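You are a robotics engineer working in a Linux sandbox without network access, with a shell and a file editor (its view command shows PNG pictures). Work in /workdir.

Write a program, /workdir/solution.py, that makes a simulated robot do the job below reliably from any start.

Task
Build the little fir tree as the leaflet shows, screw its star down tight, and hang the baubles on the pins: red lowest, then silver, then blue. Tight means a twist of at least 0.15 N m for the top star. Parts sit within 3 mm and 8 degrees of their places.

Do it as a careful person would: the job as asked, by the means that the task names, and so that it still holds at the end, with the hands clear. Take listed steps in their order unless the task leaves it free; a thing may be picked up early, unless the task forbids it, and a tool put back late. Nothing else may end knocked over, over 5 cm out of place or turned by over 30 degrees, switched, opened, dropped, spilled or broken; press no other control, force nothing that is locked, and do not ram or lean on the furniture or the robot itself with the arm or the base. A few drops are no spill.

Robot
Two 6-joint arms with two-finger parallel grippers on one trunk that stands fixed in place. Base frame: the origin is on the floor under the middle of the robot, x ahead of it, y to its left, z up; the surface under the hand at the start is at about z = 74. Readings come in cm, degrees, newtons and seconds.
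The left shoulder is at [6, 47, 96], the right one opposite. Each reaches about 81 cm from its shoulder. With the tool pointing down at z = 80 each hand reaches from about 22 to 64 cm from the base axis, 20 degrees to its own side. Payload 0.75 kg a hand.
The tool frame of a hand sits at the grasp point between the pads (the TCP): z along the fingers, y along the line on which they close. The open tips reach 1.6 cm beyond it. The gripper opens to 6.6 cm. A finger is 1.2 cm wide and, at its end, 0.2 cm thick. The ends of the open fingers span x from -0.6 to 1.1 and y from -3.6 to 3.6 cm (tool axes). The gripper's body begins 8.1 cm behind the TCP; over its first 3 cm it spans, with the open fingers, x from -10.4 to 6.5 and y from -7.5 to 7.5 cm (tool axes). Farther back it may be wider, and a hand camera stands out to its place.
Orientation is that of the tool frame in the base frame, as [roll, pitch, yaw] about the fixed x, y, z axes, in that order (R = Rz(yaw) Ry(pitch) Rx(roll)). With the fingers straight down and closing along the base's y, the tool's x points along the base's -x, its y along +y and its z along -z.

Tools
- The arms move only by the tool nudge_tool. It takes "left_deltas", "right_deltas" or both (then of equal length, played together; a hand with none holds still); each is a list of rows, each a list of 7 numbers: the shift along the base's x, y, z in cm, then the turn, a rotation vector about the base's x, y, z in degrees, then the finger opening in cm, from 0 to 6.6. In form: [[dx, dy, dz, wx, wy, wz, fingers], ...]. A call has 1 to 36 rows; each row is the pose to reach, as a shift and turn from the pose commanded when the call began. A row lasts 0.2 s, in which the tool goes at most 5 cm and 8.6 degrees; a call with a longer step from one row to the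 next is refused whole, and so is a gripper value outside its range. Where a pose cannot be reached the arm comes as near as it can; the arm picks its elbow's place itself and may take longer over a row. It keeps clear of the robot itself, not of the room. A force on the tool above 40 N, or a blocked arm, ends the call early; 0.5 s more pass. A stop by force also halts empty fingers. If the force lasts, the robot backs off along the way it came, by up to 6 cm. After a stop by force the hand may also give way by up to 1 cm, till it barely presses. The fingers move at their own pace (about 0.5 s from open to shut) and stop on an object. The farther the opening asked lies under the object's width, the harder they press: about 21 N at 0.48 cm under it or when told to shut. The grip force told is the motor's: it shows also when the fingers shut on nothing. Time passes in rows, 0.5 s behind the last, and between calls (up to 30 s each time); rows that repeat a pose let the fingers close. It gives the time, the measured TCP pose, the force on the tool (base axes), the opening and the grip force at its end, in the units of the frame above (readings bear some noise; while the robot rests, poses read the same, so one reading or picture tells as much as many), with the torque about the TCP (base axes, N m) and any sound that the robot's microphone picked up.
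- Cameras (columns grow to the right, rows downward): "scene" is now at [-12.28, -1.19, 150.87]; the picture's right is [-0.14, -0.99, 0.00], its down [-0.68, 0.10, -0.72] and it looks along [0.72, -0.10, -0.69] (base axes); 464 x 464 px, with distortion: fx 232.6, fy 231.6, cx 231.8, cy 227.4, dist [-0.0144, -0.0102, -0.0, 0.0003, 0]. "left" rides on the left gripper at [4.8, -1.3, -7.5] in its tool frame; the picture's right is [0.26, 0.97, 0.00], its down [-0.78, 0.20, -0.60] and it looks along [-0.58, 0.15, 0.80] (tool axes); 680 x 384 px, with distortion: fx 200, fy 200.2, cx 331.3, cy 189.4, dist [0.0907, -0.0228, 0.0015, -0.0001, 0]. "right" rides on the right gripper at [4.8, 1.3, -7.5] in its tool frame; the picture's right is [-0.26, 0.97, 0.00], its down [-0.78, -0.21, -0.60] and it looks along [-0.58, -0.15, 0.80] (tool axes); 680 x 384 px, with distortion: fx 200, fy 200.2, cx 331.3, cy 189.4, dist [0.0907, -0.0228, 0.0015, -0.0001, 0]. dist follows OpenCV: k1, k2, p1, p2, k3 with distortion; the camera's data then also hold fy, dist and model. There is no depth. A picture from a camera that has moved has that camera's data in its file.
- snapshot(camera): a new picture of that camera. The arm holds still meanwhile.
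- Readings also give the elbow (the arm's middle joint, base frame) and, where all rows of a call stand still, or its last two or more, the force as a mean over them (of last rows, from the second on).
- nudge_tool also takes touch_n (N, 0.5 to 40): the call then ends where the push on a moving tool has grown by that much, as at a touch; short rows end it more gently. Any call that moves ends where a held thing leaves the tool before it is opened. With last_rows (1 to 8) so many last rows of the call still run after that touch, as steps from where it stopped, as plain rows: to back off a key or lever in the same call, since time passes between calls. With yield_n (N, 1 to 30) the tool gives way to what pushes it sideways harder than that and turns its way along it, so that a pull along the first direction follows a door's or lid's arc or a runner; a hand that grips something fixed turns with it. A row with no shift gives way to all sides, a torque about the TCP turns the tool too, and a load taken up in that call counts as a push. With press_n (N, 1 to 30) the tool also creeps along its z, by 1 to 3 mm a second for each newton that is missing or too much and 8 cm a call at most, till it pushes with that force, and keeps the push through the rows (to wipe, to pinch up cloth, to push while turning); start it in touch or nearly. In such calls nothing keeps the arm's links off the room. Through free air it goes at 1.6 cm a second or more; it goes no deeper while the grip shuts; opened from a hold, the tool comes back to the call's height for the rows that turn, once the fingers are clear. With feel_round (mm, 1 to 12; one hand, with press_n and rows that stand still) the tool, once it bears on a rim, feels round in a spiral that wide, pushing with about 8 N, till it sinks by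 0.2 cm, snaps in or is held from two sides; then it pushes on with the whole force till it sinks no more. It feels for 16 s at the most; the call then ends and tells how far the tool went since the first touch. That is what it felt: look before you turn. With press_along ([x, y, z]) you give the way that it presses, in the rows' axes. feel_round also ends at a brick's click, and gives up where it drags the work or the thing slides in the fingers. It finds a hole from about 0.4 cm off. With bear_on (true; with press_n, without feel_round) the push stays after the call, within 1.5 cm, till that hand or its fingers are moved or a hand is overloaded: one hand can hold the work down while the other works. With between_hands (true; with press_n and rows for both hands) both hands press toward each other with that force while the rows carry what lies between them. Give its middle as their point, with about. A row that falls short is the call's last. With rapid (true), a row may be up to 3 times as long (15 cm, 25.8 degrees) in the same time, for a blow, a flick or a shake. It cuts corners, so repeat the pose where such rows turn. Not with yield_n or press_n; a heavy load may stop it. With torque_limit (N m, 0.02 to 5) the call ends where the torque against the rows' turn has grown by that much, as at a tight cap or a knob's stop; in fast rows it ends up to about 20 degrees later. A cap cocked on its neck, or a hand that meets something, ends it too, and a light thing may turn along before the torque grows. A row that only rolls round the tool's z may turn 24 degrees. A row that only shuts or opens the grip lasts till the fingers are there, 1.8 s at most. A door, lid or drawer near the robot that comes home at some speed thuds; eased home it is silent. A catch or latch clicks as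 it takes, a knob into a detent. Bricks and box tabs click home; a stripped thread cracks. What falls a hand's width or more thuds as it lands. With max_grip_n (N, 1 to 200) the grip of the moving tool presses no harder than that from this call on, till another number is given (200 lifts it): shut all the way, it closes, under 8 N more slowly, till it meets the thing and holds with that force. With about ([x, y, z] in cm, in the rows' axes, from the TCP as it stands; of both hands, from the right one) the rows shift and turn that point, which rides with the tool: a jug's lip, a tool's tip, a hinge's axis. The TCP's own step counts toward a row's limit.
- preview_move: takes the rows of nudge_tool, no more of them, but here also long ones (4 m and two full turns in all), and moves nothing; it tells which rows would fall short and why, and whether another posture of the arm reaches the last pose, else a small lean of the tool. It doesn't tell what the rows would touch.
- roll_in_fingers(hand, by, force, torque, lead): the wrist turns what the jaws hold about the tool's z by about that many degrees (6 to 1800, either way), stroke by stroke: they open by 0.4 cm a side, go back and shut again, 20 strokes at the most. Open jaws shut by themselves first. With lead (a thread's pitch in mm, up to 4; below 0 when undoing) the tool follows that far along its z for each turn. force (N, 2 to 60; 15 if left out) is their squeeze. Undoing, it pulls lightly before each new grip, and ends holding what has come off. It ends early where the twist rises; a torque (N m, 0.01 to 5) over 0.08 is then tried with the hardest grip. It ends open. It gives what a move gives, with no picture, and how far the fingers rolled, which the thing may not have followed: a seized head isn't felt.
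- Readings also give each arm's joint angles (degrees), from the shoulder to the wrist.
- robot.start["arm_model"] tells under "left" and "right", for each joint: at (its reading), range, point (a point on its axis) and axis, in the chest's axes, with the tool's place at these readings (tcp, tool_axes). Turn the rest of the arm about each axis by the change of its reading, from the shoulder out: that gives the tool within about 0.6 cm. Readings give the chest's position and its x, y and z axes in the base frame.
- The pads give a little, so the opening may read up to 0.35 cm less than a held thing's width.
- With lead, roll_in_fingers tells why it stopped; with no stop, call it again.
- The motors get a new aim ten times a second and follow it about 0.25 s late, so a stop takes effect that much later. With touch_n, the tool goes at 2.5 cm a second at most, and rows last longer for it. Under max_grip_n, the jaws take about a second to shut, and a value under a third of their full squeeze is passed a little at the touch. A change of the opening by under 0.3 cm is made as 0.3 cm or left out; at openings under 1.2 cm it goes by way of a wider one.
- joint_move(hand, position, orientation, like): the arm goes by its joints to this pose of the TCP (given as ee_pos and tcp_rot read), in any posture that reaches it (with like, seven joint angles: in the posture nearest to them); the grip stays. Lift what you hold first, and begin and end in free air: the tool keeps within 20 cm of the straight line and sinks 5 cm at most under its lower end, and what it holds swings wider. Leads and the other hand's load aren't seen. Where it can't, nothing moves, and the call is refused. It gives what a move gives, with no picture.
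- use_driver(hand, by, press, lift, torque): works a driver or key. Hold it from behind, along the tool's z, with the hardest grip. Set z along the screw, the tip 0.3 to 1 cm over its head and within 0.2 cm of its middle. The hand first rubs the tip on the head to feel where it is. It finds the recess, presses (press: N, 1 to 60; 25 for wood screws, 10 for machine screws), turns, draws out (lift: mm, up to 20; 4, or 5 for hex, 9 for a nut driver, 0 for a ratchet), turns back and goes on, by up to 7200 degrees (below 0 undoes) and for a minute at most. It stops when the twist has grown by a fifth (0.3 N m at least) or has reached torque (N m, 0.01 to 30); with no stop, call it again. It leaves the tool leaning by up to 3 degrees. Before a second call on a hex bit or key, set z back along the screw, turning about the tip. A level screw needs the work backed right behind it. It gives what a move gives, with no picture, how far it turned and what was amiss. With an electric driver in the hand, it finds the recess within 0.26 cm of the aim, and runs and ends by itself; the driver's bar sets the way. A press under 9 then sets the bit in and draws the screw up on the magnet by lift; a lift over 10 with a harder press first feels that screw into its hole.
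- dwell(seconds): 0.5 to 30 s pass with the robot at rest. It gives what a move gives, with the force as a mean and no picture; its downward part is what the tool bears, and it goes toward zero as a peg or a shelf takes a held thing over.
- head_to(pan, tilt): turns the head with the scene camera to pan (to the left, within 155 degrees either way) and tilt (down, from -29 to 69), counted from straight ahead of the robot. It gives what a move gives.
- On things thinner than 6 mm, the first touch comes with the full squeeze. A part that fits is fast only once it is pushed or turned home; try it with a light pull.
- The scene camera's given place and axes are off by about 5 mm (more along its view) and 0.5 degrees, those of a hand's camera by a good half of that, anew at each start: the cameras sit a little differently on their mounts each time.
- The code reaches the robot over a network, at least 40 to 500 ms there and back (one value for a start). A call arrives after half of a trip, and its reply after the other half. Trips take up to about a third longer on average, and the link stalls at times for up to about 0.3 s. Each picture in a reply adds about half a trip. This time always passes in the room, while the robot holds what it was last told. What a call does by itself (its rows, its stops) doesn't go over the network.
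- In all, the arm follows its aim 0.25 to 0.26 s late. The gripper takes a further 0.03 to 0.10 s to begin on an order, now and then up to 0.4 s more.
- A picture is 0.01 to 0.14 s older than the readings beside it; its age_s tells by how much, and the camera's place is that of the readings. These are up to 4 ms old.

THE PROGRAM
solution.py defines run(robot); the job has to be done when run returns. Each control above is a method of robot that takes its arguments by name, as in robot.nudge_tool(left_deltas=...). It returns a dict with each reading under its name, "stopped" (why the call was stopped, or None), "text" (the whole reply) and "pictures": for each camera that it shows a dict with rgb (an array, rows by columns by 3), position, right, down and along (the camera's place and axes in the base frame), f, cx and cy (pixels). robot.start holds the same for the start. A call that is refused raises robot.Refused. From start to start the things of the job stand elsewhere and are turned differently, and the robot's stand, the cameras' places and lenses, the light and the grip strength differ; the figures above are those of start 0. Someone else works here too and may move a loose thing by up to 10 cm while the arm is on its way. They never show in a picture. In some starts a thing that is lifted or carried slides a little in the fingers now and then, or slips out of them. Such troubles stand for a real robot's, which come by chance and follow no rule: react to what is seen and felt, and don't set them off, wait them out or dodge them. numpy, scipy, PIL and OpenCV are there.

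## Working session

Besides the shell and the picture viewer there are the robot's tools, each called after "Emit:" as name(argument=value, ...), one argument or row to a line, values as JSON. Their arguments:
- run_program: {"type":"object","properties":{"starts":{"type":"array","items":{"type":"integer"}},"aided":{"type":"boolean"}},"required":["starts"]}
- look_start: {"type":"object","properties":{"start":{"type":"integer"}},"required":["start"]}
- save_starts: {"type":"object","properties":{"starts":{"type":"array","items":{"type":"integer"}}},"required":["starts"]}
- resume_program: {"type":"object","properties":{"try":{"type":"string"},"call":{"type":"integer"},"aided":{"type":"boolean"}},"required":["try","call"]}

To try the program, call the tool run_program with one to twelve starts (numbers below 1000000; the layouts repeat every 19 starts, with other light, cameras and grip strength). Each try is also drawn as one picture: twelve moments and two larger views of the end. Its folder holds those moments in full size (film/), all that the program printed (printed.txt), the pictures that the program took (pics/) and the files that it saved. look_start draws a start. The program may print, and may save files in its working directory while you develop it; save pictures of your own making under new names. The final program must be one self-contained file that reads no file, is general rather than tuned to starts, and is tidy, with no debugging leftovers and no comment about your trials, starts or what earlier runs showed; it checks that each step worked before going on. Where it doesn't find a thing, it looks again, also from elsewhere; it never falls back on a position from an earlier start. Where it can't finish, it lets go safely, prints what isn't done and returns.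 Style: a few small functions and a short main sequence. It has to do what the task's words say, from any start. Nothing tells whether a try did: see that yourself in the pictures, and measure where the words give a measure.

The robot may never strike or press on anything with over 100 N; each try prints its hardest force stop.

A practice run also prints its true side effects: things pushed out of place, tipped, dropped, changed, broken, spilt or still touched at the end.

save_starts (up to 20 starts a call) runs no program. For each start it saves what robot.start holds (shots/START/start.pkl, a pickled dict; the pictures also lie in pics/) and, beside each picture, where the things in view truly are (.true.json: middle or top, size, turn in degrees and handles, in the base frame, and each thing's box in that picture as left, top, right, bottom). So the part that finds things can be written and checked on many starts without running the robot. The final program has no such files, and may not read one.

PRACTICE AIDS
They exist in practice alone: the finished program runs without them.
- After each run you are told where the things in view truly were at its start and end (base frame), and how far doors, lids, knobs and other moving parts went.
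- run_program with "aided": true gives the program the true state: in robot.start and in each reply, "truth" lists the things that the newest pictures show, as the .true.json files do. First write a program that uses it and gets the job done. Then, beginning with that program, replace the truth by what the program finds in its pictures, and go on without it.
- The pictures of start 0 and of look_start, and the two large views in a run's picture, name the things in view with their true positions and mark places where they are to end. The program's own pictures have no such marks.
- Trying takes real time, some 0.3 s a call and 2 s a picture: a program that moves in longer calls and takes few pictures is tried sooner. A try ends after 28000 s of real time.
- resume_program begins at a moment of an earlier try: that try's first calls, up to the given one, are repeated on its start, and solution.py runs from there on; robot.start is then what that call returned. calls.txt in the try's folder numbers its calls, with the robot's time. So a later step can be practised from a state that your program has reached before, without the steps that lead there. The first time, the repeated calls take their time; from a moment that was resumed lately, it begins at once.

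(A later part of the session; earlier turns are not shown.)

```bash
cd /workdir; sed -n '96,108p' runs/027_start53/calls.txt | cut -c1-260; ls runs/027_start53; grep -n "pot\|tree " runs/026_start53/log.txt | head -12; cat w/log.py | head -120
```

```text
96 227.8 s nudge_tool
97 229.0 s nudge_tool
98 234.5 s nudge_tool
99 236.1 s nudge_tool
100 238.1 s nudge_tool
101 240.4 s nudge_tool
102 240.5 s snapshot
103 243.7 s nudge_tool
104 243.7 s snapshot
105 249.2 s nudge_tool
106 249.3 s snapshot
107 252.7 s nudge_tool
108 252.7 s snapshot
calls.txt
film
film.png
log.txt
pics
printed.txt
solution.py
states.pkl
tiles.npz
1:3 3s pot [52.8  4.4 74. ]
2:58 82s pot [52.8  4.4 74. ]
3:69 114s pot [52.  -3.6 74. ]
4:79 147s tree True [0.42 0.42] [51.78 -3.25 74.01] 0.0 [-0.22  0.35  0.01  0.  ]
7:80 147s pot [52.  -3.6 74. ]
8:86 193s tree True [0.39 0.4 ] [51.88 -3.31 74.03] -0.0 [-0.12  0.29  0.03 -0.01]
9:86 193s tree True [0.56 0.56] [51.78 -3.24 74.05] 29.1 [-0.   -0.03  0.03  0.08]
12:91 211s tree True [0.5 0.5] [51.77 -3.28 74.18] -60.9 [-0.   -0.04  0.13  0.05]
17:103 240s tree True [0.59 0.59] [36.19  4.53 74.04] -29.8 [ 0.09 -0.06  0.04 -0.01]
26:118 272s tree True [0.53 0.53] [36.1   4.58 74.21] -29.8 [-0.09  0.04  0.17 -0.01]
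40:150 332s tree True [0.45 0.45] [36.2   4.53 73.91] -29.8 [ 0.1  -0.04 -0.3   0.03]
52:181 403s tree True [0.59 0.59 0.59] [36.17  4.57 74.13] -30.2 [-0.03  0.03  0.22 -0.38]


import time,traceback,pickle
warnings.simplefilter('ignore')
np.set_printoptions(precision=2, suppress=True, linewidth=200)
class LOG: f=None; n=0; t=0; calls=0; room=None; truth=None; tiles=[]; tc=[]; sheets=0
def log(*a):
    if not LOG.f: LOG.f=open('log.txt','w')
    builtins.print(f'{LOG.calls} {LOG.t:.0f}s',*a,file=LOG.f,flush=True)
def _virtual(v,centre,half,n=200):
    z=unit(centre-v.eye); x=unit(v.pose[:3,0]-z*(v.pose[:3,0]@z)); y=np.cross(z,x); d=length(centre-v.eye)
    g=(np.arange(n)+.5)/n*2*half-half; P=centre+g[None,:,None]*x+g[:,None,None]*y
    uv=v.project(P).astype(np.float32); im=cv2.remap(v.rgb,uv[...,0],uv[...,1],cv2.INTER_CUBIC)
    def pr(p):
        q=p-v.eye; s=d/(q@z); return (np.stack([q@x*s,q@y*s],-1)+half)/(2*half)*n-.5
    return im,pr
def tile(v,items,centre,half,label):
    im,pr=_virtual(v,centre,half)
    for shape,pose in items:
        p,_,_,w=outline(shape,pose,v.eye)
        for u in pr(p[w>0]):
            if np.all(abs(u)<5000): cv2.circle(im,(int(round(u[0]*8)),int(round(u[1]*8))),6,(255,0,255),-1,cv2.LINE_AA,3)
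    cv2.putText(im,f'{LOG.calls} {label}',(2,12),0,.4,(255,255,0)); LOG.tiles.append(im); LOG.tc.append(LOG.calls)
def dump():
    if LOG.tiles: np.savez_compressed('tiles.npz',c=LOG.tc,t=np.array([cv2.imencode('.jpg',t)[1] for t in LOG.tiles],object))
def state():
    room=LOG.room; idx=lambda b: None if b is None else 'stand' if b is room.stand else b.side
    return dict(call=LOG.calls,start=getattr(LOG,'start',None) or {k:room.robot.start[k] if k!='pictures' else {c:{a:b for a,b in p.items() if a!='rgb'} for c,p in room.robot.start[k].items()} for k in ('arm_model','chest position','pictures')},parts=[(p.kind.name,idx(p.base),p.seat) for p in room.parts],front=room.front,steps=[h.hull.points for h in room.steps],solids=[h.hull.points for h in room.solids],
      arms=[{k:getattr(a,k) for k in ('gains','offsets','mount','given_mount','level','aim','goal','exact','opening')} for a in room.arms])
STATES=[]
def mark(name): STATES.append((name,state())); log('MARK',name,'cpu %.0f'%time.process_time()); dump(); pickle.dump(STATES,open('states.pkl','wb'))
def restore(robot,S):
    class R: start=dict(robot.start,**S['start'])
    R.start['pictures']={c:dict(p) for c,p in S['start']['pictures'].items()}
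    room=Room(R); room.robot=robot; room.front=S['front']; room.steps=[Hull(p) for p in S['steps']]; room.solids=[Hull(p) for p in S['solids']]
    for a,d in zip(room.arms,S['arms']): a.robot=robot; a.__dict__.update(d)
    room.parts=[Part(KINDS[n],T) for n,b,T in S['parts']]; room.stand=[p for p in room.parts if p.kind is STAND][0]
    for p,(n,b,T) in zip(room.parts,S['parts']): p.base={None:None,'stand':room.stand,'left':room.arms[0],'right':room.arms[1]}[b]
    room.stacked=sorted((p for p in room.on(room.stand) if p.kind in STACK),key=lambda p:p.seat[2,3])
    for p in room.parts: p.lay=p.pose
    LOG.room=room; LOG.calls=S['call']; LOG.start=S['start']; return room
KINDS={k.name:k for k in KIT+[STAND]}
class Spy:
    def __init__(s,r): s.r=r; s.start=r.start; s.Refused=r.Refused
    def __getattr__(s,k):
        def f(**kw):
            r=getattr(s.r,k)(**kw); LOG.calls+=1; LOG.t=r.get('time',LOG.t); LOG.last=r
            t=r.get('truth')
            if t: LOG.truth=t.get('things',[]) if isinstance(t,dict) else t
            txt=[l for l in r['text'].split('\n') if any(w in l.lower() for w in ('sound','heard','thud','click','crack','short'))]
            if r['stopped'] or txt: log('  !!',k,r['stopped'],txt)
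            return r
        return f
def spy(name,before=None,after=None):
    f=globals()[name]
    def g(*a,**k):
        b=before(*a,**k) if before else None
        r=f(*a,**k)
        if after: after(r,b,*a,**k)
        return r
    globals()[name]=g
def _refit(r,b,part,views):
    log('refit',part.kind.name,r,'%.2f'%merit(part.kind,part.pose,views),place(part.pose),difference(part.pose,b)); tile(views[-1],[(part.kind.shape,part.pose)],place(part.pose),3+part.kind.reach*.8,'fit')
spy('refit',lambda part,views:part.pose,_refit)
def _held(r,b,part,views):
    log('held',part.kind.name,len(views),'%.2f'%merit(part.kind,part.seat,views),difference(part.seat,b)); tile(views[-1],[(part.kind.shape,part.seat)],place(part.seat),3+part.kind.reach*.3,'held')
spy('refit_held',lambda part,views:part.seat,_held)
def _tree(r,b,room,views):
    log('tree',r,LOG.score,place(room.stand.pose),'%.1f'%heading(room.stand.pose[:3,0]),difference(room.stand.pose,b)[[0,1,2,5]]); tile(views[-1],[(tree_kind(room).shape,room.stand.pose)],place(room.stand.pose)+15.5*Z,6,'tree')
spy('refit_tree',lambda room,views:room.stand.pose,_tree)
def _pm(r,b,room,arm,part,target): log('plan',part.kind.name,arm.side,'cost %.2f'%r[1],'pitch %.0f'%(90-angle((part.pose@r[0])[:3,2],-Z)))
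spy('plan_move',None,_pm)
def lag(arm): return place(arm.pose) - place(arm.pose_at(arm.goal))
spy('close_on',None,lambda r,b,arm,part,grip:log('closed',part.kind.name,arm.side,arm.width,lag(arm)))
spy('plan_way',None,lambda r,b,room,arm,part,target:log('way cost %.2f'%r[1]))
spy('spot_pot',None,lambda r,b,room:log('pot',r))
spy('sink',lambda *a:LOG.calls,lambda r,b,part,pose,enough:(LOG.calls-b>1 or not r) and log('  WIGGLES',LOG.calls-b-1,r,pose[2,3]-TABLE-part.kind.rise,lag(part.base)))
def _h(r,b,room,target,views): part=target.part; log('height',r and round(r,2),'%.2f'%part.kind.shown(part.pose,views),difference(part.seat,target.seat)); tile(views[-1],[(part.kind.shape,part.pose)],place(part.pose),3,'seat')
spy('height_on_post',None,_h)
def _b(r,b,room,target,views): log('bough',r,'%.2f'%LOG.score,difference(target.bough.pose,b)); [tile(v,[(target.bough.kind.shape,target.bough.pose)],place(target.root),3,'pin') for v in views]
spy('refit_pin',lambda room,target,views:target.bough.pose,_b)
def _g(r,b,room,target,views): part=target.part; log('hangs',r,'%.2f'%LOG.score,(inverse(target.root)@part.pose@shift(RING*Z))[:3,3]); tile(views[-1],[(part.kind.shape,part.pose)],place(part.pose)+Z,3.5,'hangs')
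spy('hangs',None,_g)
spy('add_found',lambda room,*a:len(room.parts),lambda r,b,room,*a:log('found',len(room.parts),[(p.kind.name,place(p.pose).round(1).tolist()) for p in room.parts[b:]] if b>1 else ''))
spy('check_ring',None,lambda r,b,*a:log('ring',r))
spy('hand_over',lambda *a:log('handover'))
def _s(r,b,room,star): log('star height',r[2] and round(r[2],2),'%.2f'%LOG.score,place(star.seat)); tile(r[1][-1],[(STAR.shape,star.pose)],place(star.pose)-Z,3.5,'star')
spy('look_at_star',None,_s)
def _cc(r,b,part,views):
    log('cross',r[0].eye-views[0].eye,'%.2f'%part.kind.shown(part.pose,r))
    for v in r: tile(v,[(part.kind.shape,part.pose)],place(part.pose)+part.pose[:3,2]*(part.kind in BAUBLES),3.5,'cross')
spy('cross_check',None,_cc)
spy('let_go',lambda part,target,base:log('let go',part.kind.name,part.base.side,'lag',lag(part.base),'f',part.base.force,place(inverse(target.root)@part.pose@shift(RING*Z)) if hasattr(target,'root') else ''))
spy('screw',lambda *a:LOG.calls,lambda r,b,arm,star:log('screwed',LOG.calls-b,'tq',arm.torque,difference(arm.pose,arm.pose_at(arm.goal))))
spy('turn_tree',lambda room,top,d:heading(room.stand.pose[:3,0]),lambda r,b,room,top,d:d>10 and log('turned by %.0f asked %.0f'%((b-heading(room.stand.pose[:3,0]))%360,d)))
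def _att(r,b,room,step,*a,**k):
    LOG.room=room; LOG.steps=getattr(LOG,'steps',0)+1
    if step is not stand_back: mark(f'{LOG.steps}{"" if r else " FAILED"} {step.__name__} {a[0].kind.name if a else ""}'.strip())
spy('attempt',lambda room,*a,**k:setattr(LOG,'room',room),_att)
def print(*a): log('PRINT',*a)
import builtins
def guarded(f):
    def run(robot):
        try: f(Spy(robot))
        except Exception: log(traceback.format_exc()); builtins.print(traceback.format_exc()[-400:])
        dump()
    return run
```

```bash
cd /workdir; cat w/src/10_core.py
```

```text
"""Builds the fir tree, screws its star down and hangs the baubles.

The arms first calibrate themselves from their own pictures. From then on all
poses are true ones: 4x4 matrices in the base frame, in cm and degrees.
"""
import contextlib
import copy
import itertools
import warnings
from dataclasses import dataclass, replace

import cv2
import numpy as np
from scipy.spatial import ConvexHull
from scipy.spatial.distance import cdist
from scipy.spatial.transform import Rotation

X, Y, Z = np.eye(3)
OPEN = 6.6
RANDOM = np.random.default_rng(0)


class Trouble(Exception):
    """A step did not work."""


# ---------------------------------------------------------------- geometry

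def unit(v):
    return v / (np.linalg.norm(v, axis=-1, keepdims=True) + 1e-12)


def length(v):
    return np.linalg.norm(v, axis=-1)


def angle(a, b):
    return np.degrees(np.arccos(np.clip((unit(a) * unit(b)).sum(-1), -1, 1)))


def heading(v):
    return np.degrees(np.arctan2(v[..., 1], v[..., 0]))


def wrap(degrees, period=360):
    return (degrees + period / 2) % period - period / 2


def shift(v):
    pose = np.zeros(np.shape(v)[:-1] + (4, 4)) + np.eye(4)
    pose[..., :3, 3] = v
    return pose


def turn(vector):
    """The pose that turns by a rotation vector."""
    pose = shift(np.zeros(np.shape(vector)))
    matrix = Rotation.from_rotvec(np.reshape(vector, (-1, 3)), degrees=True).as_matrix()
    pose[..., :3, :3] = matrix.reshape(pose.shape[:-2] + (3, 3))
    return pose


def spin(axis, degrees):
    """The pose that turns about the x (0), y (1) or z (2) axis."""
    radians = np.radians(degrees)
    pose = np.zeros(np.shape(degrees) + (4, 4)) + np.eye(4)
    i, j = (axis + 1) % 3, (axis + 2) % 3
    pose[..., i, i] = pose[..., j, j] = np.cos(radians)
    pose[..., j, i], pose[..., i, j] = np.sin(radians), -np.sin(radians)
    return pose


def place(pose):
    return pose[..., :3, 3]


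def rotation_of(pose):
    return Rotation.from_matrix(pose[..., :3, :3]).as_rotvec(degrees=True)


def inverse(pose):
    back = np.zeros_like(pose) + np.eye(4)
    back[..., :3, :3] = np.swapaxes(pose[..., :3, :3], -1, -2)
    back[..., :3, 3] = -np.einsum('...ij,...i->...j', pose[..., :3, :3], place(pose))
    return back


def carry(pose, points):
    return points @ np.swapaxes(pose[..., :3, :3], -1, -2) + place(pose)[..., None, :]


def moved(pose, by):
    """The pose shifted by by[:3] and turned about its own origin by by[3:]."""
    by = np.asarray(by, float)
    return shift(place(pose) + by[..., :3]) @ turn(by[..., 3:]) @ shift(-place(pose)) @ pose


def difference(pose, origin):
    """What `moved` needs to take origin to pose."""
    return np.r_[place(pose) - place(origin), rotation_of(pose @ inverse(origin))]


def pointing(towards, pitch, roll=0.0):
    """A tool heading `towards`, `pitch` below level, with its camera on the near side."""
    return spin(2, towards) @ spin(1, 90.0 + np.asarray(pitch)) @ spin(2, roll)


def upright(position, yaw=0.0):
    return shift(position) @ spin(2, yaw)


def between(a, b, spacing):
    count = max(1, int(round(length(np.subtract(b, a)) / spacing)))
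    return a + np.outer((np.arange(count) + 0.5) / count, np.subtract(b, a))


def circle(radius, z, count=24):
    a = np.linspace(0, 2 * np.pi, count, endpoint=False)
    return np.c_[radius * np.cos(a), radius * np.sin(a), np.full(count, float(z))]


def with_radius(points, radius):
    return np.concatenate([points, np.broadcast_to(radius, points.shape[:-1])[..., None]], -1)


def grid(*axes):
    return np.stack(np.meshgrid(*axes, indexing='ij'), -1).reshape(-1, len(axes))


# -------------------------------------------------------------------- arms

class Arm:
    """One arm. Joint vectors are motor readings; `offsets` make them true angles."""

    UPPER, FORE, HAND, BEND = 30.59, 30.0, 19.97, 11.31
    LOW = np.array([-170, -60, 24, -160, 14, -168])
    HIGH = np.array([170, 66, 172, 160, 120, 168])

    def __init__(self, robot, side):
        self.robot, self.side, self.partner = robot, side, None
        self.sign = 1 if side == 'left' else -1
        waist = robot.start['arm_model'][side]['point'][1]
        self.shoulder = np.add(waist, robot.start['chest position'])
        self.offsets, self.level, self.gains = np.zeros(6), np.eye(4), np.ones(3, np.float32)
        self.take(robot.start)
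        self.anchor()
        self.opening = OPEN
        self.rest = shift([26, 36 * self.sign, 108]) @ pointing(-20 * self.sign, 85)
        self.given_mount = inverse(self.reading) @ camera_pose(robot.start['pictures'][side])
        self.mount = self.given_mount

    def forward(self, q):
        q = np.moveaxis(np.asarray(q, float), -1, 0)
        elbow = shift(self.shoulder) @ spin(2, -self.sign * q[0]) @ spin(1, q[1] + self.BEND) @ shift(self.UPPER * Z)
        wrist = elbow @ spin(1, q[2] - self.BEND) @ shift(self.FORE * Z) @ spin(2, -self.sign * q[3])
        return wrist @ spin(1, q[4]) @ spin(2, -self.sign * q[5]) @ shift(self.HAND * Z)

    def backward(self, pose):
        wrist = place(pose) - self.HAND * pose[..., :3, 2] - self.shoulder
        span, waist = length(wrist), heading(wrist)
        a, b = self.UPPER, self.FORE
        elbow = np.degrees(np.arccos(np.clip((span ** 2 - a * a - b * b) / (2 * a * b), -1, 1)))
        lift = np.degrees(np.arccos(np.clip((span ** 2 + a * a - b * b) / (2 * a * span), -1, 1)))
        lean = angle(wrist, Z) - lift
        m = spin(1, -lean - elbow) @ spin(2, -waist) @ pose
        twist, roll = heading(m[..., :3, 2]), heading(m[..., 2, :3] * [-1, 1, 1])
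        return np.stack([-self.sign * waist, lean - self.BEND, elbow + self.BEND,
                         -self.sign * twist, angle(m[..., :3, 2], Z), -self.sign * roll], -1)

    def pose_at(self, q):
        return self.level @ self.forward(q + self.offsets)

    def solve(self, pose):
        return self.backward(inverse(self.level) @ pose) - self.offsets

    def slack(self, pose):
        """Degrees left to the nearest joint limit; negative where out of reach."""
        q = self.solve(pose)
        return np.minimum(q - self.LOW, self.HIGH - q).min(-1)

    def links(self, poses):
        """Balls that cover the forearm and the elbow."""
        q = self.solve(poses)
        elbow = place(shift(self.shoulder) @ spin(2, -self.sign * q[..., 0]) @ spin(1, q[..., 1] + self.BEND) @ shift(self.UPPER * Z))
        wrist = place(poses) - self.HAND * poses[..., :3, 2]
        points = [elbow + t * (wrist - elbow) for t in np.linspace(0, 1, 7)] + [0.8 * elbow + 0.2 * self.shoulder]
        return with_radius(np.stack(points, -2), 4.0)

    def balls(self, pose):
        """Balls for the arm and its hand at this pose."""
        return np.r_[self.links(pose), with_radius(carry(pose, hand_points(self.width)), 0.2)]

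    def roll(self, pose):
        """How far the wrist is rolled about the tool's z at this pose."""
        return -self.sign * self.solve(pose)[..., 5]

    @property
    def pose(self):
        return self.pose_at(self.joints)

    def take(self, reply):
        side = self.side
        self.reading = shift(reply[side + '_ee_pos'])
        self.reading[:3, :3] = Rotation.from_euler('xyz', reply[side + '_tcp_rot'], degrees=True).as_matrix()
        self.joints = self.backward(self.reading)
        self.force = np.array(reply[side + '_force'])
        self.torque = np.array(reply[side + '_torque'])
        self.width = reply[side + '_grip_width']

    def command(self, q, travel):
        """The joint aim that makes up for sag, and for friction against `travel`."""
        reach = length((place(self.forward(q) @ shift(-self.HAND * Z)) - self.shoulder)[:2])
        sag = np.array([0, 0.026 * reach, 0.35, 0, 0.05, 0])
        friction = np.array([0.14, 0.0175 * reach, 0.3, 0.18, 0.24, 0.12])
        return q - sag + friction * np.clip(travel / 0.1, -1, 1)

    def aims(self, path):
        """The poses to command, one a row, along a list of joint vectors."""
        aims, last, travel = [self.aim], self.joints, np.zeros(6)
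        for q in path:
            if np.any(q != last):
                travel = q - last
            by = difference(self.forward(self.command(q, travel)), aims[-1])
            count = int(max(length(by[:3]) / 4.7, length(by[3:]) / 8.2)) + 1
            aims += [moved(aims[-1], by * (k + 1) / count) for k in range(count)]
            last = q
        return aims[1:]

    def follow(self, path, **options):
        """Runs along a list of joint vectors."""
        aims = self.aims(path)
        for first in range(0, len(aims), 36):
            self.goal = path[-1]
            stop = self.nudge(aims[first:first + 36], **options)
            if stop:
                raise Trouble(f'the {self.side} arm {stop}')

    def nudge(self, aims, **options):
        """Commands these poses in one call; returns why it was stopped, if it was."""
        rows = [[*difference(aim, self.aim).tolist(), self.opening] for aim in aims]
        reply = self.robot.nudge_tool(**{self.side + '_deltas': rows}, **options)
        self.take(reply)
        self.aim = aims[-1]
        stop = reply['stopped'] or ('fell short' if f'{self.side} hand out of reach' in reply['text'] else None)
        for arm in (self, self.partner) if stop else ():
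            arm.take(reply)
            arm.anchor()
        return stop

    def anchor(self):
        """Takes the measured pose for the commanded one, which is only roughly known after a stop."""
        self.aim, self.goal, self.exact = self.reading, self.joints, False

    def joint_path(self, q, detour=0.0, count=1):
        """Evenly timed joint vectors that lead to q, bulging out by `detour` on the way."""
        t = np.linspace(0, 1, 41)[:, None]
        way = self.goal + t * (q - self.goal) + (1 - (2 * t - 1) ** 4) * detour
        poses = self.forward(way)
        rows = np.maximum(length(np.diff(place(poses), axis=0)) / 3.0,
                          length(rotation_of(poses[1:] @ inverse(poses[:-1]))) / 5.5)
        clock = np.r_[0, np.cumsum(rows + 1e-6)]
        ticks = np.linspace(0, clock[-1], max(count, int(np.ceil(clock[-1]))) + 1)[1:]
        return np.array([np.interp(ticks, clock, joint) for joint in way.T]).T

    def line_path(self, poses, step=2.0):
        path, start = [], self.pose_at(self.goal)
        for pose in poses:
            by = difference(pose, start)
            count = max(1, int(np.ceil(max(length(by[:3]) / step, length(by[3:]) / min(5.5, 4 * step)))))
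            path += [self.solve(moved(start, by * (k + 1) / count)) for k in range(count)]
            start = pose
        return path

    def line(self, *poses, step=2.0, **options):
        self.follow(self.line_path(poses, step), **options)

    def jump(self, pose):
        """Goes there by the robot's own joint move, which also fixes the commanded pose."""
        q = self.solve(pose)
        aim = self.forward(self.command(q, np.zeros(6)))
        euler = Rotation.from_matrix(aim[:3, :3]).as_euler('xyz', degrees=True)
        self.take(self.robot.joint_move(hand=self.side, position=place(aim).tolist(),
                                        orientation=euler.tolist(), like=np.insert(q, 2, 0).tolist()))
        self.aim, self.goal, self.exact = aim, q, True

    def grip(self, opening, force=200):
        self.opening = float(opening)
        self.nudge([self.aim] * 2, max_grip_n=force)

    def look(self):
        return View(self.robot.snapshot(camera=self.side)['pictures'][self.side], self)


def camera_pose(picture):
    axes = np.array([picture['right'], picture['down'], picture['along']]).T
    pose = shift(picture['position'])
    pose[:3, :3] = Rotation.from_matrix(axes).as_matrix()
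    return pose
```

```bash
cd /workdir; cat w/src/50_world.py; cat w/src/15_room.py
```

```text
# ---------------------------------------------------------------- the room

FIXTURES = [block([0, 120], [-90, 90], [0, TABLE]), block([-30, 18], [-70, 70], [0, 85]),
            block([-30, 16], [36, 58], [0, 100]), block([-30, 16], [-58, -36], [0, 100])]


class Part:
    """A thing of the job. Its `seat` is its pose on its `base`: the stand, an arm, or None for the room."""

    def __init__(self, kind, pose):
        self.kind, self.base, self.seat, self.lay = kind, None, pose, pose

    @property
    def pose(self):
        return self.base.pose @ self.seat if self.base else self.seat

    def put(self, pose, base=None):
        self.base, self.seat = base, inverse(base.pose) @ pose if base else pose
        self.lay = self.lay if base else pose

    @property
    def balls(self):
        return carry_balls(self.pose, self.kind.balls)


class Room:
    """The arms and all that is known of what lies around them."""

    def __init__(self, robot):
        self.robot, self.arms = robot, [Arm(robot, 'left'), Arm(robot, 'right')]
        self.arms[0].partner, self.arms[1].partner = self.arms[::-1]
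        self.parts, self.stand, self.steps, self.front, self.mistaken = [], None, [], 24.0, []
        self.keep_out, self.stacked = np.zeros((0, 4)), []
        self.solids = list(FIXTURES)

    def on(self, base):
        return [part for part in self.parts if part.base is base and part is not self.stand]

    def held(self):
        return next((part for arm in self.arms for part in self.on(arm)), None)

    def nearest(self, point):
        """The loose parts, the nearest to the point first."""
        return sorted(self.on(None), key=lambda part: length(place(part.pose) - point))

    def floor(self, points):
        """The points of the table, the boards or the racks that lie under these."""
        points = points * [1, 1, 0] + TABLE * Z
        for step in self.steps:
            top = step.hull.max_bound[2]
            points[step.gap(points * [1, 1, 0] + (TABLE + 0.1) * Z) < 0, 2] = top
        return points

    def floor_near(self, point, span):
        points = grid(np.arange(self.front - 1, 78, 0.5), np.arange(-56, 56, 0.5), [0])
        points = self.floor(points[(length((points - point)[:, :2]) < span) & (length((points - place(self.stand.pose))[:, :2]) > 6)])
        return points[np.min([solid.gap(points + Z) for solid in self.solids], 0) > 0]

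    def obstacles(self, arm=None, skip=()):
        """Balls for the parts and, for an arm that is to move, for the other arm."""
        balls = [self.keep_out] + [part.balls for part in self.parts if part not in skip and (part.base or 0) is not arm]
        if arm:
            balls.append(arm.partner.balls(arm.partner.pose))
        return np.concatenate(balls)

    def clearance(self, balls, obstacles):
        solids = [(solid.gap(balls[..., :3]) - balls[..., 3]).min(-1) for solid in self.solids + self.steps]
        return np.min(solids + [ball_gap(balls, obstacles)], 0)

    def load(self, arm):
        """Balls for what the hand holds, in its own frame."""
        return np.concatenate([np.zeros((0, 4))] + [carry_balls(part.seat, part.kind.balls) for part in self.on(arm)])

    def gap(self, arm, poses, opening, obstacles, loaded=False):
        """How far the arm stays from everything with its tool at each of these poses."""
        points = carry(poses, hand_points(opening))
        low, high = points.min((0, 1)) - 5, points.max((0, 1)) + 5
        close = obstacles[((obstacles[:, :3] > low) & (obstacles[:, :3] < high)).all(1)]
        gaps = [solid.gap(points).min(-1) for solid in self.solids + self.steps]
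        if loaded and self.on(arm):
            gaps.append(self.clearance(carry_balls(poses, self.load(arm)), obstacles))
        return np.min(gaps + [hand_gap(poses, opening, close), self.clearance(arm.links(poses), obstacles)], 0)


def match_rectangle(mask, points, half, side=0):
    """Where a rectangle of this half size fills the mask best, with nothing before or beside it."""
    offsets, options = grid(np.arange(-30, 30.1, 0.5), np.arange(-30, 30.1, 0.5), [0]), []
    for yaw in range(-24, 25, 2):
        local = offsets @ spin(2, yaw)[:3, :3]
        outside = (np.abs(local[:, :2]) - half).max(1)
        kernel = np.where(outside < 0, 1.0, -1.0 * ((outside < 2) & (local[:, 0] < half[0])))
        score = cv2.filter2D(np.float32(mask), -1, kernel.reshape(121, 121), borderType=cv2.BORDER_CONSTANT).ravel()
        score[points[:, 1] * side < 0] = 0
        options.append((score.max(), upright(points[score.argmax()], yaw)))
    return max(options, key=lambda option: option[0])[1]


def map_furniture(room, views):
    """Finds the table's front edge, the boards and the leaflet, and levels the arms' frame on the boards."""
    xs = np.arange(18, 82, 0.5)
    points = grid(xs, np.arange(-58, 58, 0.5), [BOARD])
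    red, blue = tints_at(points, views).T.reshape(2, len(xs), -1)
    warmth = red - blue - np.nanpercentile((red - blue)[(xs > 30) & (xs < 58)], 20)
    edge = np.argmax((warmth < 0.25).mean(1) > 0.3)
    warmth[:edge + 1] = np.nan
    wood, paper = (warmth > 0.55) & (red < 0.5), (warmth > 0.17) & (warmth < 0.6) & (xs[:, None] > 52)
    outline_, boards = slab(mirrored([[14.95, 12.97]]), -0.78, -0.06, 1.5), []
    for side in (1, -1):
        pose = match_rectangle(wood, points, (15, 13), side)
        boards.append(fit(outline_, pose, nearest(views, place(pose), 10), reach=1.0))
    across, middle = unit(place(boards[0]) - place(boards[1])), np.mean(place(np.array(boards)), 0)
    up = unit(np.cross(np.cross(across, boards[0][:3, 2] + boards[1][:3, 2]), across))
    level = shift([*middle[:2], BOARD]) @ turn(np.degrees(np.cross(up, Z))) @ shift(-middle)
    for arm in room.arms:
        arm.level = level
    for view in views:
        view.locate()
    boards = [upright([*place(board)[:2], BOARD], heading(board[:3, 0])) for board in boards]
    room.front = xs[edge]
    room.steps = [block([-15, 15], [-13, 13], [-5, 0], board) for board in boards]
    room.steps += [block([x - 1.5, x + 1.5], [-6, 10], [-5, 0.8], boards[1]) for x in (-10, -3.5)]
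    leaflet = match_rectangle(paper, points, (2.6, 21)) @ shift(-3 * X)
    room.solids.append(Hull(carry(leaflet, np.r_[grid([0, 28], [-22, 22], [-5, 0]), grid([14.5, 28], [-22, 22], [27])])))


# ------------------------------------------------------------------ solids

class Hull:
    """A convex solid."""

    def __init__(self, corners):
        self.hull = ConvexHull(corners)
        self.planes = np.unique(self.hull.equations.round(3), axis=0).astype(np.float32)

    def gap(self, points):
        flat = np.float32(points).reshape(-1, 3)
        return (self.planes[:, :3] @ flat.T + self.planes[:, 3:]).max(0).reshape(points.shape[:-1])

    def crossed(self, eye, rays, margin):
        """Which rays from the eye pass through it."""
        rates = rays @ self.planes[:, :3].T
        ranges = (margin - self.planes[:, :3] @ eye - self.planes[:, 3]) / (rates + 1e-9)
        return np.where(rates < 0, ranges, 0).max(-1) < np.where(rates >= 0, ranges, np.inf).min(-1)

    def wire(self, spacing):
        """Its corners, and points along its edges."""
        hull, points = self.hull, [self.hull.points[self.hull.vertices]]
        for face, others in enumerate(hull.neighbors):
            for corner, other in enumerate(others):
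                if other > face and angle(hull.equations[face, :3], hull.equations[other, :3]) > 25:
                    points.append(between(*hull.points[np.delete(hull.simplices[face], corner)], spacing))
        return np.concatenate(points)


def block(xs, ys, zs, pose=np.eye(4)):
    return Hull(carry(pose, grid(xs, ys, zs)))


FINGER = Hull(np.r_[grid([-0.15, 0.8], [0, 0.2], [1.6]), grid([-2, 2.05], [0.25, 2.15], [-3]),
                    grid([-2.8, 2.7], [0.35, 2.7], [-5]), grid([-2.2, 2.2], [0.2, 3.3], [-8.1])])
BODY = [block([-3.7, 3.1], [-7.5, 7.5], [-10, -7.2]),
        Hull(np.r_[grid([-10.4], [-2.3, 2.3], [-9.6]), grid([-11.6, 1.2], [-2.4, 2.4], [-13.3, -12])]),
        block([3, 6.5], [-2.5, 2.5], [-9, -6.5]),
        block([-4, 3], [-3, 3], [-23, -10])]
FINGER_WIRE = np.r_[FINGER.wire(2.5), [point for point in FINGER.wire(0.5) if point[2] > -1.5]]
BODY_WIRE = np.concatenate([hull.wire(4.0) for hull in BODY])


def hand_points(opening):
    finger = FINGER_WIRE + opening / 2 * Y
    return np.r_[finger, finger * [1, -1, 1], BODY_WIRE]


def hand_gap(poses, opening, balls):
    """How far a hand at each of these poses stays from the balls (x, y, z, radius)."""
    local = carry(inverse(poses), balls[..., :3])
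    local[..., 1] = np.abs(local[..., 1])
    gaps = [hull.gap(local) for hull in BODY] + [FINGER.gap(local - opening / 2 * Y)]
    return (np.min(gaps, 0) - balls[..., 3]).min(-1, initial=99)


def ball_gap(balls, others):
    centres = balls[..., :3].reshape(-1, 3)
    spans = [(cdist(piece, others[:, :3]) - others[:, 3]).min(-1, initial=99)
             for piece in np.array_split(centres, len(centres) // 1000 + 1)]
    return (np.concatenate(spans).reshape(balls.shape[:-1]) - balls[..., 3]).min(-1)


def carry_balls(poses, balls):
    return with_radius(carry(poses, balls[:, :3]), balls[:, 3])
```

```bash
cd /workdir; cat w/src/40_kinds.py; cat w/src/45_find.py
```

```text
# ------------------------------------------------------------------- parts

TABLE, BOARD = 74.0, 74.8
POT, POST, STUD = 4.0, 18.2, 19.8
STAR_FOOT, RING, PIN_SLOPE = 2.75, 2.4, 20
WIRE, DARK, GOLD, GREEN = range(4)


@dataclass(eq=False)
class Grip:
    """A way to take a part: across its axis at the height `anchor`, from one of so many sides, within these angles."""
    width: float
    anchor: float = 0.0
    sides: int = 360
    pitches: tuple = (0, 360)
    rolls: tuple = (0, 0)
    leans: tuple = (0, 0)
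    depths: tuple = (0.3, 1.25)
    pad: float = 0.28
    dip: float = 0.0            # how much deeper the fingers go than planned, at the risk of a light touch

    @property
    def opening(self):
        return self.width + 1.3

    def grasps(self, u):
        """Tool poses in the part's frame, from rows of four numbers between 0 and 1."""
        side = 360 / self.sides * np.floor(self.sides * u[:, 0])
        pitch, roll, lean, depth = (np.interp(u[:, k], [0, 1], span)
                                    for k, span in ((1, self.pitches), (2, self.rolls), (2, self.leans), (3, self.depths)))
        return shift(self.anchor * Z) @ pointing(side, pitch, roll) @ spin(0, lean) @ shift(-self.pad * X - depth[:, None] * Z)


@dataclass(eq=False)
class Kind:
    """A sort of part, with z along the way it stands on the tree."""
    name: str
    tint: tuple                 # its colour as log(red / green), log(blue / green)
    shape: np.ndarray           # its edges
    blob: np.ndarray            # edges that look alike however it lies
    core: np.ndarray            # points that show its colour
    balls: np.ndarray           # balls that cover it
    tilts: tuple                # the ways it may lie
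    heights: tuple              # how high its origin may lie above the floor
    grip: Grip
    rise: float = 0.0           # how far it reaches below its origin when upright
    marks: np.ndarray = None
    reach: float = 0.0          # a bough's half length

    def shown(self, poses, views, blur=0):
        """How well its edges and marks show at each pose."""
        score = evidence(self.shape, poses, views, blur)[0]
        return score if self.marks is None else 0.65 * score + 0.35 * staining(self.marks, poses, views)

    def likeness(self, tints):
        return np.exp(-(length(tints - self.tint) / (0.17 + 0.3 * length(self.tint))) ** 2)


def stand_kind():
    square = mirrored([[0.444, 0.444]])
    post = [edges(between([x, y, 5], [x, y, POST], 0.8), Z, np.sign(x) * X, np.sign(y) * Y) for x, y in square]
    pot = rim(5.85, POT - 0.08, 0, 90, 40)
    top = [contour(square, POST, 1, 0.3), rod(18.8 * Z, 19.6 * Z, 0.28, 0.15), rim(0.2, STUD, 90, 45, 8)]
    balls = np.r_[with_radius(between(POT * Z, STUD * Z, 0.8), 0.6), with_radius(circle(4.9, 3, 24), 1.1),
                  with_radius(np.r_[circle(3.1, 2.5, 12), circle(1.2, 2.5, 4)], 1.6)]
    return Kind('stand', (0.84, 0.03), np.concatenate([pot] + post + top), pot, circle(4, POT, 8), balls, (0,), (0,),
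                Grip(0.89, anchor=14.5, sides=4, pitches=(45, 90), depths=(0, 0.3)))


def sleeve_kind():
    ends = [np.r_[rim(0.65, 1.3 * s, 90 * s, 90 * s, 16), rim(1.5, 1.3 * s, 90 * s, 0, 24)] for s in (1, -1)]
    balls = with_radius(np.r_[circle(0.9, 0.7, 8), circle(0.9, -0.7, 8)], 0.75)
    return Kind('sleeve', (0.33, -0.22), np.concatenate([rod(-1.3 * Z, 1.3 * Z, 1.5)] + ends), ball(1.65),
                circle(1, 0, 4), balls, (0, 30, 90), (1.3, 1.7, 2.1), Grip(3.0), 1.3)


def bead_kind():
    ends = [np.r_[rim(0.65, 0.9 * s, 90 * s, 90 * s, 16, 1.5), rim(0.95, 0.9 * s, 90 * s, 40 * s, weight=0.6),
                  rim(1.25, 0.485 * s, 40 * s, 0, weight=0.8)] for s in (1, -1)]
    return Kind('bead', (0.25, -0.32), np.concatenate([rod(-0.48 * Z, 0.48 * Z, 1.25)] + ends), ball(1.25),
                circle(0.9, 0, 4), with_radius(circle(0.4, 0, 6), 0.9), (0, 45, 90), (0.9, 1.3, 1.7), Grip(2.5), 0.9,
                np.concatenate([marks(circle(0.35, 0.9 * s, 5), DARK, s * Z) for s in (1, -1)]))


def bough_kind(name, reach, pinned):
    widths = np.array([[1.4, 1.5], [0.6 * reach, 1.26], [reach, 0.6]])
    snow = [[0.8 * reach, 0], [0.714 * reach, -0.84], [reach - 0.15, -0.5], [reach - 0.15, 0.5], [0.714 * reach, 0.84]]
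    end = contour(snow, 0.5, 1, 0.4, walls=False)
    along = np.linspace(0.5 - reach, reach - 0.5, int(2 * reach))
    inset = np.interp(np.abs(along), *widths.T) - 0.55
    balls = with_radius(np.concatenate([np.c_[along, side * inset, 0 * along] for side in (-1, 1)]), 0.62)
    if pinned:
        pin = [reach + 0.2, 0, -0.04], [reach + 1.7, 0, 0.5]
        end = np.r_[end, rod(*pin, 0.135, 0.4)]
        balls = np.r_[balls, with_radius(np.r_[between(*pin, 0.4), between(*pin, 0.4) * [-1, 1, 1]], 0.25)]
    hole = contour(mirrored([[0.47, 0.47]]), 0.5, 1, 0.25, walls=False)
    shape = np.r_[slab(mirrored(widths), -0.5, 0.5, 0.8), hole, end, posed(end, spin(2, 180))]
    return Kind(name, (-0.4, -0.22), shape, rim(0.52, 0.5, 90, 90, 16), circle(1, 0.3, 6), balls, (0, 18), (0.5, 0.9, 1.3, 1.7, 2.1),
                Grip(3.0, sides=2, pitches=(30, 150), depths=(0.7, 1.6)), 0.5, reach=reach)


def star_kind():
    corners = circle(1, 0, 20)[(5 + 2 * np.arange(10)) % 20, :2] * np.tile([[2.3], [1.15]], (5, 1))
    plate = posed(slab(corners, -0.4, 0.4, 0.38), spin(0, 90))
    plate = plate[(plate[:, 2] > -1) | (np.abs(plate[:, 0]) > 1.22)]
    collar = np.r_[rim(1.2, 0, -90, 0, 24), rim(1.2, 1.2, 0, 45, 24, 0.6), rod(0.1 * Z, 1.1 * Z, 1.2), rim(0.31, 0, -90, -90, 10)]
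    points = np.c_[corners[::2, 0], np.zeros(5), corners[::2, 1]]
    balls = np.r_[with_radius(0.85 * points, 0.45), with_radius(0.4 * points, 0.7), with_radius(circle(0.6, -2.15, 6), 0.7)]
    return Kind('star', (0.2, -0.9), np.r_[plate, posed(collar, shift(-STAR_FOOT * Z))], None,
                0.4 * points, balls, (0, 90, 92, 102), (0.7, 1.2, 1.7), Grip(2.6, anchor=-2.2, depths=(0.5, 1.55)), STAR_FOOT,
                marks(np.r_[0.7 * points, circle(0.8, -2.3, 5)], GOLD))


def bauble_kind(colour, tint):
    spokes = circle(1, 0, 20)[:, ::-1]
    ring = RING * Z + 0.75 * spokes
    fitting = np.concatenate([rod(1.3 * Z, 1.6 * Z, 0.375, 0.15)] + [edges(ring, np.cross(X, spokes), radius=r) for r in (0.09, -0.09)])
    fitting[:, 6:12] = np.tile(shadowed(fitting[:, :3], 1.29), 2)
    shape = np.r_[ball(1.29), rim(0.375, 1.6, 90, 0, 10), fitting]
    balls = np.r_[[[0, 0, 0, 1.3]], with_radius(RING * Z + circle(0.65, 0, 8)[:, ::-1], 0.25)]
    return Kind(colour + ' bauble', tint, shape, ball(1.29), circle(0.8, 0, 4), balls, (0, 80, 112, 140), (1.3, 1.7, 2.1),
                Grip(2.6, rolls=(0, 360)), 1.3, marks(ring, WIRE, shadowed(ring, 1.29)))


STAND, SLEEVE, BEAD, STAR = stand_kind(), sleeve_kind(), bead_kind(), star_kind()
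BOUGHS = [bough_kind('longest bough', 10.5, True), bough_kind('long bough', 8.9, True), bough_kind('medium bough', 7.3, True),
          bough_kind('short bough', 5.5, False), bough_kind('shortest bough', 3.7, False)]
BAUBLES = [bauble_kind('red', (1.9, 0.2)), bauble_kind('silver', (0.07, -0.02)), bauble_kind('blue', (-0.86, 0.54))]
STACK = [SLEEVE, BOUGHS[0], BEAD, BOUGHS[1], BEAD, BOUGHS[2], BEAD, BOUGHS[3], BEAD, BOUGHS[4]]
KIT = [*BOUGHS, STAR, *2 * BAUBLES, *4 * [BEAD], SLEEVE]
ASKEW = Grip(3.0, sides=2, pitches=(60, 120), leans=(-12, 12), depths=(1.0, 2.1), dip=0.5)
BY_PLATE = Grip(0.8, anchor=0.3, sides=2, pitches=(90, 90), depths=(0.5, 0.7), pad=0.0)


# ----------------------------------------------------------------- finding

SURE, LIKELY, POSSIBLE = 0.55, 0.35, 0.25


def nearest(views, point, count=6):
    return sorted((view for view in views if view.sees(point)), key=lambda view: length(view.eye - point))[:count]


def tints_at(points, views, within=45):
    """The colour that most pictures show at each point; NaN where none does."""
    seen = []
    for view in views:
        colours = view.colours.at(view.project(points))
        shown = (colours[..., 3] > 0.99) & (length(points - view.eye) < within)
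        seen.append(np.where(shown[..., None], np.log((colours[..., [0, 2]] + 8) / (colours[..., [1]] + 8)), np.nan))
    ranked = np.sort(seen, 0)
    return np.take_along_axis(ranked, np.isfinite(ranked).sum(0, keepdims=True) // 2, 0)[0]


def balance(arm, views):
    """Takes the colour cast out of a hand camera, going by the table's cloth and the boards."""
    tints = tints_at(grid(np.arange(30, 60), np.arange(-50, 50), [BOARD]), views)
    red, blue = np.nanpercentile(tints * [1, -1], [25, 85], axis=0).mean(0) * [1, -1] - [0.02, -0.06]
    arm.gains = np.float32(np.exp(max(red, 0, blue) - np.array([red, 0, blue])))
    for view in views:
        del view.maps['colours']


def merit(kind, pose, views):
    """How well the pictures bear out such a part at this pose: about 0.6 if true, 0.1 if not."""
    if not views:
        return 0.0
    likeness = np.nan_to_num(kind.likeness(tints_at(carry(pose, kind.core), views))).mean()
    return min(kind.shown(pose, views), evidence(kind.shape, pose, views)[0] + 0.08) * min(1.0, likeness / 0.4)


def settle(kind, poses, views, spread):
    """The pose that fits best, searched from these guesses; `spread` tells which ways it may vary."""
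    for blur in (2, 1):
        best = np.resize(poses[np.argsort(-kind.shown(poses, views, blur))[:6]], (6, 4, 4))
        scatter = np.minimum(spread, [0.3] * 3 + [14] * 3) * RANDOM.random((72, 2)).repeat(3, 1)
        poses = np.r_[best, moved(np.tile(best, (12, 1, 1)), RANDOM.normal(size=(72, 6)) * scatter)]
    return fit(kind.shape, poses[kind.shown(poses, views, 1).argmax()], views, spread, reach=0.3)


def search(kind, pose, views, spread):
    """The pose that fits best within about `spread` of this one."""
    guesses = moved(pose, RANDOM.normal(size=(1500, 6)) * spread * np.linspace(0, 1.3, 1500)[:, None])
    poses = np.array([fit(kind.shape, pose, views, spread, reach=0.3), settle(kind, guesses, views, spread)])
    strain = [length(difference(option, pose) / spread) for option in poses]
    return poses[np.argmax(kind.shown(poses, views) - 0.05 * np.minimum(strain, 2.5) - [0, 0.03])]


def find_ring(kind, pose, views):
    """A bauble's pose, turned about its ball if the ring shows clearly better elsewhere."""
    centre, ways = place(fit(kind.blob, pose, views, (0.3, 0.3, 0.3, 0.1, 0.1, 0.1), reach=0.25)), directions(1200)[:, None]
    guesses = (upright(centre, heading(ways)) @ spin(1, angle(ways, Z)) @ spin(2, np.arange(0, 180, 20))).reshape(-1, 4, 4)
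    best = guesses[np.argsort(-staining(kind.marks, guesses, views, doubt=1.0))[:30]]
    poses = np.array([pose, settle(kind, best, views, (0.1, 0.1, 0.1, 30, 30, 30))])
    return poses[np.argmax(kind.shown(poses, views) - [0, 0.04])]


def peaks(kind, spots, views):
    """The spots that look most like the middle of such a part, the best first."""
    tiles, scores = np.unique(spots[:, :2] // 6, axis=0, return_inverse=True)[1].ravel(), np.zeros(len(spots))
    core = kind.core if kind.blob is not None else circle(1, 0, 6)
    for tile in range(tiles.max() + 1):
        members = np.flatnonzero(tiles == tile)
        close = nearest(views, spots[members].mean(0), 8)
        if close:
            scores[members] = np.nan_to_num(kind.likeness(tints_at(spots[members, None] + core, close))).mean(1)
            scores[scores < 0.25 * (tiles == tile)] = 0
            members = members[scores[members] > 0]
            if len(members) and kind.blob is not None:
                scores[members] = np.minimum(scores[members], 0.6) * evidence(kind.blob, shift(spots[members]), close, 2)[0]
    while scores.max() > 0.02:
        spot = spots[scores.argmax()]
        scores[length(spots - spot) < 2.2] = 0
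        yield spot


def identify(kind, spot, views, count=300, again=True):
    """The merit and the pose of such a part at about this spot, however it lies."""
    close, poses = nearest(views, spot + kind.core.mean(0)), []
    for tilt in kind.tilts if close else ():
        if kind in BAUBLES:
            start = fit(kind.blob, shift(spot), close, (0.3, 0.3, 0.1, 0.1, 0.1, 0.1), reach=0.35, rounds=4)
        else:
            start = shift(spot + RANDOM.normal(size=(count, 3)) * 0.22)
        first, last = RANDOM.uniform(0, 360, (2, count))
        if kind is STAR and tilt > 90:
            last = RANDOM.normal(90, 12, count)
        guesses = start @ spin(2, first) @ spin(1, RANDOM.normal(tilt, 9, count)) @ spin(2, last)
        lowest = (carry(guesses, kind.balls[:, :3])[..., 2] - kind.balls[:, 3]).min(1)
        if lowest.max() > TABLE - 0.6:
            poses.append(settle(kind, guesses[lowest > TABLE - 0.6], close, (1, 1, 1, 30, 30, 30)))
    if not poses:
        return 0.0, shift(spot)
    pose = poses[kind.shown(np.array(poses), close).argmax()]
    guess = merit(kind, pose, close), pose
    if again and POSSIBLE < guess[0] < SURE:
        return max(guess, identify(kind, place(pose), views, again=False), key=lambda guess: guess[0])
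    return guess


def look_alikes(kind):
    return next((family for family in (BOUGHS, [BEAD, SLEEVE]) if kind in family), [kind])


def census(kinds, floor, views, taken, least):
    """Looks for these parts above the floor points, outside the balls `taken`. Returns (kind, pose) of those found."""
    wanted, taken, guesses, found = list(kinds), list(taken), [], []

    def free(point):
        return ball_gap(with_radius(point[None], 0.35), np.array(taken)) > 0

    def accept(bar):
        for score, pose, kind in sorted(guesses, key=lambda guess: -guess[0]):
            ground = floor[length((floor - place(pose))[:, :2]).argmin(), 2]
            if score > bar and kind in wanted and free(place(pose)) and pose[2, 3] > ground - 0.1:
                wanted.remove(kind)
                taken.extend(carry_balls(pose, kind.balls))
                found.append((kind, pose))

    for kind in dict.fromkeys(kinds):
        spots = np.concatenate([floor + height * Z for height in kind.heights])
        for spot in itertools.islice(filter(free, peaks(kind, spots, views)), kinds.count(kind) + 10):
            if kind not in wanted:
                break
            guesses.append(max(((*identify(other, spot, views), other) for other in look_alikes(kind)), key=lambda guess: guess[0]))
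            accept(SURE)
    accept(least)
    return found
```

```bash
cd /workdir; awk '$1>=590 && $1<=666' runs/027_start56/log.txt | cut -c1-170; echo; awk '$1>=605 && $1<=668' runs/027_start59/log.txt | cut -c1-170
```

```text
592 1289s closed star left 0.7 [-0.05  0.08 -0.07]
595 1304s let go star left lag [-0.  0.  0.] f [ 2.6 -3.7  0.6] 
602 1324s tree True [0.38 0.25 0.47] [36.27  4.43 73.94] 120.1 [0.09 0.43 0.04 7.13]
602 1324s turned by 182 asked 188
607 1339s refit red bauble True 0.67 [ 29.6  -36.98  76.32] [-0.   -0.02  0.21 -1.42 -0.07  1.44]
607 1339s plan red bauble right cost 0.62 pitch 60
612 1355s closed red bauble right 2.42 [ 0.2  -0.06 -0.01]
614 1356s held red bauble 1 0.46 [-0.28  0.06  0.3   0.23  0.05 -0.73]
614 1356s way cost 0.00
618 1364s held red bauble 2 0.49 [ 0.11  0.   -0.16  1.76 -3.96  3.17]
618 1364s bough True 0.62 [0.01 0.   0.23 0.   0.01 0.16]
618 1364s way cost 0.00
620 1369s held red bauble 1 0.59 [ 0.03 -0.   -0.02  1.   -0.91 -0.91]
627 1389s held red bauble 3 0.61 [ 0.07 -0.    0.01 -2.11 -0.07 -4.12]
627 1389s cross [-0.07  0.35  0.37] 0.49
628 1396s bough True 0.52 [ 0.23  0.16 -0.    0.    0.   -1.75]
628 1396s ring [ 4.25  0.09 -0.07]
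628 1396s way cost 0.05
636 1417s held red bauble 3 0.54 [   0.03   -0.09    0.03  -95.63   13.02 -101.11]
636 1417s cross [-0.11 -0.02  0.13] 0.35
637 1424s bough True 0.63 [-0.42 -0.25 -0.   -0.01  0.    3.08]
637 1424s ring [-0.42  0.42 -0.15]
638 1426s let go red bauble right lag [ 0.14 -0.    0.11] f [ 2.9  2.9 -2.2] [ 0.81  0.11 -0.17]
645 1441s bough True 0.61 [-0.1  -0.05 -0.04  0.02  0.01  0.29]
645 1441s hangs False 0.00 [-0.   -0.01 -0.46]
654 1464s bough True 0.74 [ 0.45  0.22 -0.05  0.01  0.   -2.5 ]
654 1464s hangs False 0.00 [-0.02 -0.11 -0.48]
664 1486s found 18 [('red bauble', [43.8, -8.7, 75.4])]
664 1486s PRINT the red bauble does not hang on its pin
664 1486s plan red bauble right cost 0.69 pitch 48

607 1397s tree True [0.35 0.25 0.39] [36.34  5.36 74.01] 121.0 [-0.09 -0.06  0.01  5.68]
607 1397s turned by 182 asked 188
612 1415s refit red bauble True 0.71 [ 31.79 -26.69  76.18] [-0.04  0.06 -0.05  0.35  1.07  1.52]
612 1415s refit blue bauble False 0.00 [ 30.05 -31.67  76.26] [0. 0. 0. 0. 0. 0.]
612 1415s plan red bauble right cost 0.60 pitch 48
617 1434s closed red bauble right 2.44 [ 0.07 -0.15 -0.12]
619 1435s held red bauble 1 0.51 [-0.19 -0.01  0.04 -1.17 -1.19  2.72]
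619 1435s way cost 0.05
623 1442s held red bauble 2 0.54 [ 0.06  0.01 -0.05  1.58 -0.23 -1.65]
623 1442s bough True 0.63 [ 0.28  0.15  0.02 -0.01 -0.   -2.91]
623 1442s way cost 0.03
625 1447s held red bauble 1 0.54 [0.01 0.01 0.07 0.98 2.63 0.61]
631 1457s held red bauble 3 0.58 [  0.18   0.21  -0.01 -72.06  82.79 -53.83]
631 1457s cross [0.18 0.01 0.02] 0.65
632 1464s bough True 0.55 [-0.22 -0.22 -0.06 -0.    0.    2.96]
632 1464s ring [ 1.37 -0.63 -1.47]
632 1464s way cost 1.62
639 1480s held red bauble 3 0.49 [ -0.22  -0.12  -0.03  92.73 -88.39 -41.39]
639 1480s cross [ 0.09  0.09 -0.2 ] 0.44
640 1486s bough True 0.57 [ 0.17  0.27 -0.04  0.01  0.   -1.41]
640 1486s ring [ 1.06 -0.17  0.05]
641 1488s let go red bauble right lag [-0.01 -0.08 -0.09] f [-0.8 -2.6  0.8] [ 0.74 -0.04 -0.36]
647 1499s bough True 0.73 [-0.37 -0.33  0.09 -0.02 -0.01  1.43]
647 1499s hangs False 0.00 [ 0.08  0.1  -0.42]
655 1516s bough True 0.74 [ 0.03  0.03  0.02  0.01  0.01 -0.19]
655 1516s hangs False 0.00 [ 0.08 -0.07 -0.44]
666 1546s found 18 [('red bauble', [39.0, -8.3, 75.3])]
666 1546s PRINT the red bauble does not hang on its pin
666 1546s plan red bauble right cost 0.81 pitch 69
```

```bash
cd /workdir; cat w/tl.py; python w/tl.py runs/027_start56:618:654 runs/027_start59:623:655
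```

```text
"tl.py run:firstcall:lastcall ... -> w/a.png (tiles by call number, read from the log order)"
import sys,numpy as np,cv2,re
T=[]
for a in sys.argv[1:]:
    d,lo,hi=a.split(':'); t=list(np.load(f'/workdir/runs/{d}/tiles.npz',allow_pickle=True)['t'])
    calls=[]; last=2; nv=2
    L=[l.split() for l in open(f'/workdir/runs/{d}/log.txt') if re.match(r'\d+ \d+s',l)]
    try: calls=list(np.load(f'/workdir/runs/{d}/tiles.npz',allow_pickle=True)['c'])
    except KeyError:
        cross=False
        for k,l in enumerate(L):
            w=l[2]; n={'refit':1,'held':1,'tree':1,'height':1,'hangs':1,'star':1,'cross':2}.get(w,0)
            if w=='bough':
                n=4 if L[k-1][2]=='cross' or (L[k-1][2]=='hangs' and L[k-1][3]=='False' and L[k+1][2]=='hangs') else 2
            calls+=[int(l[0])]*n
        print(len(calls),len(t))
    T+=[x for x,c in zip(t,calls) if int(lo)<=c<=int(hi)]
T=[cv2.imdecode(np.asarray(t,np.uint8),1) for t in T]; c=min(8,len(T)); W=np.zeros((200*((len(T)+c-1)//c),200*c,3),np.uint8)
for k,t in enumerate(T): W[200*(k//c):200*(k//c)+200,200*(k%c):200*(k%c)+200]=t
cv2.imwrite('/workdir/w/a.png',W[...,::-1]); print(len(T))Traceback (most recent call last):
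  File "/workdir/w/tl.py", line 5, in <module>
    d,lo,hi=a.split(':'); t=list(np.load(f'/workdir/runs/{d}/tiles.npz',allow_pickle=True)['t'])
                                 ~~~~~~~^^^^^^^^^^^^^^^^^^^^^^^^^^^^^^^^^^^^^^^^^^^^^^^^^^
    fid = stack.enter_context(open(os.fspath(file), "rb"))
                              ~~~~^^^^^^^^^^^^^^^^^^^^^^^
FileNotFoundError: [Errno 2] No such file or directory: '/workdir/runs/runs/027_start56/tiles.npz'
```

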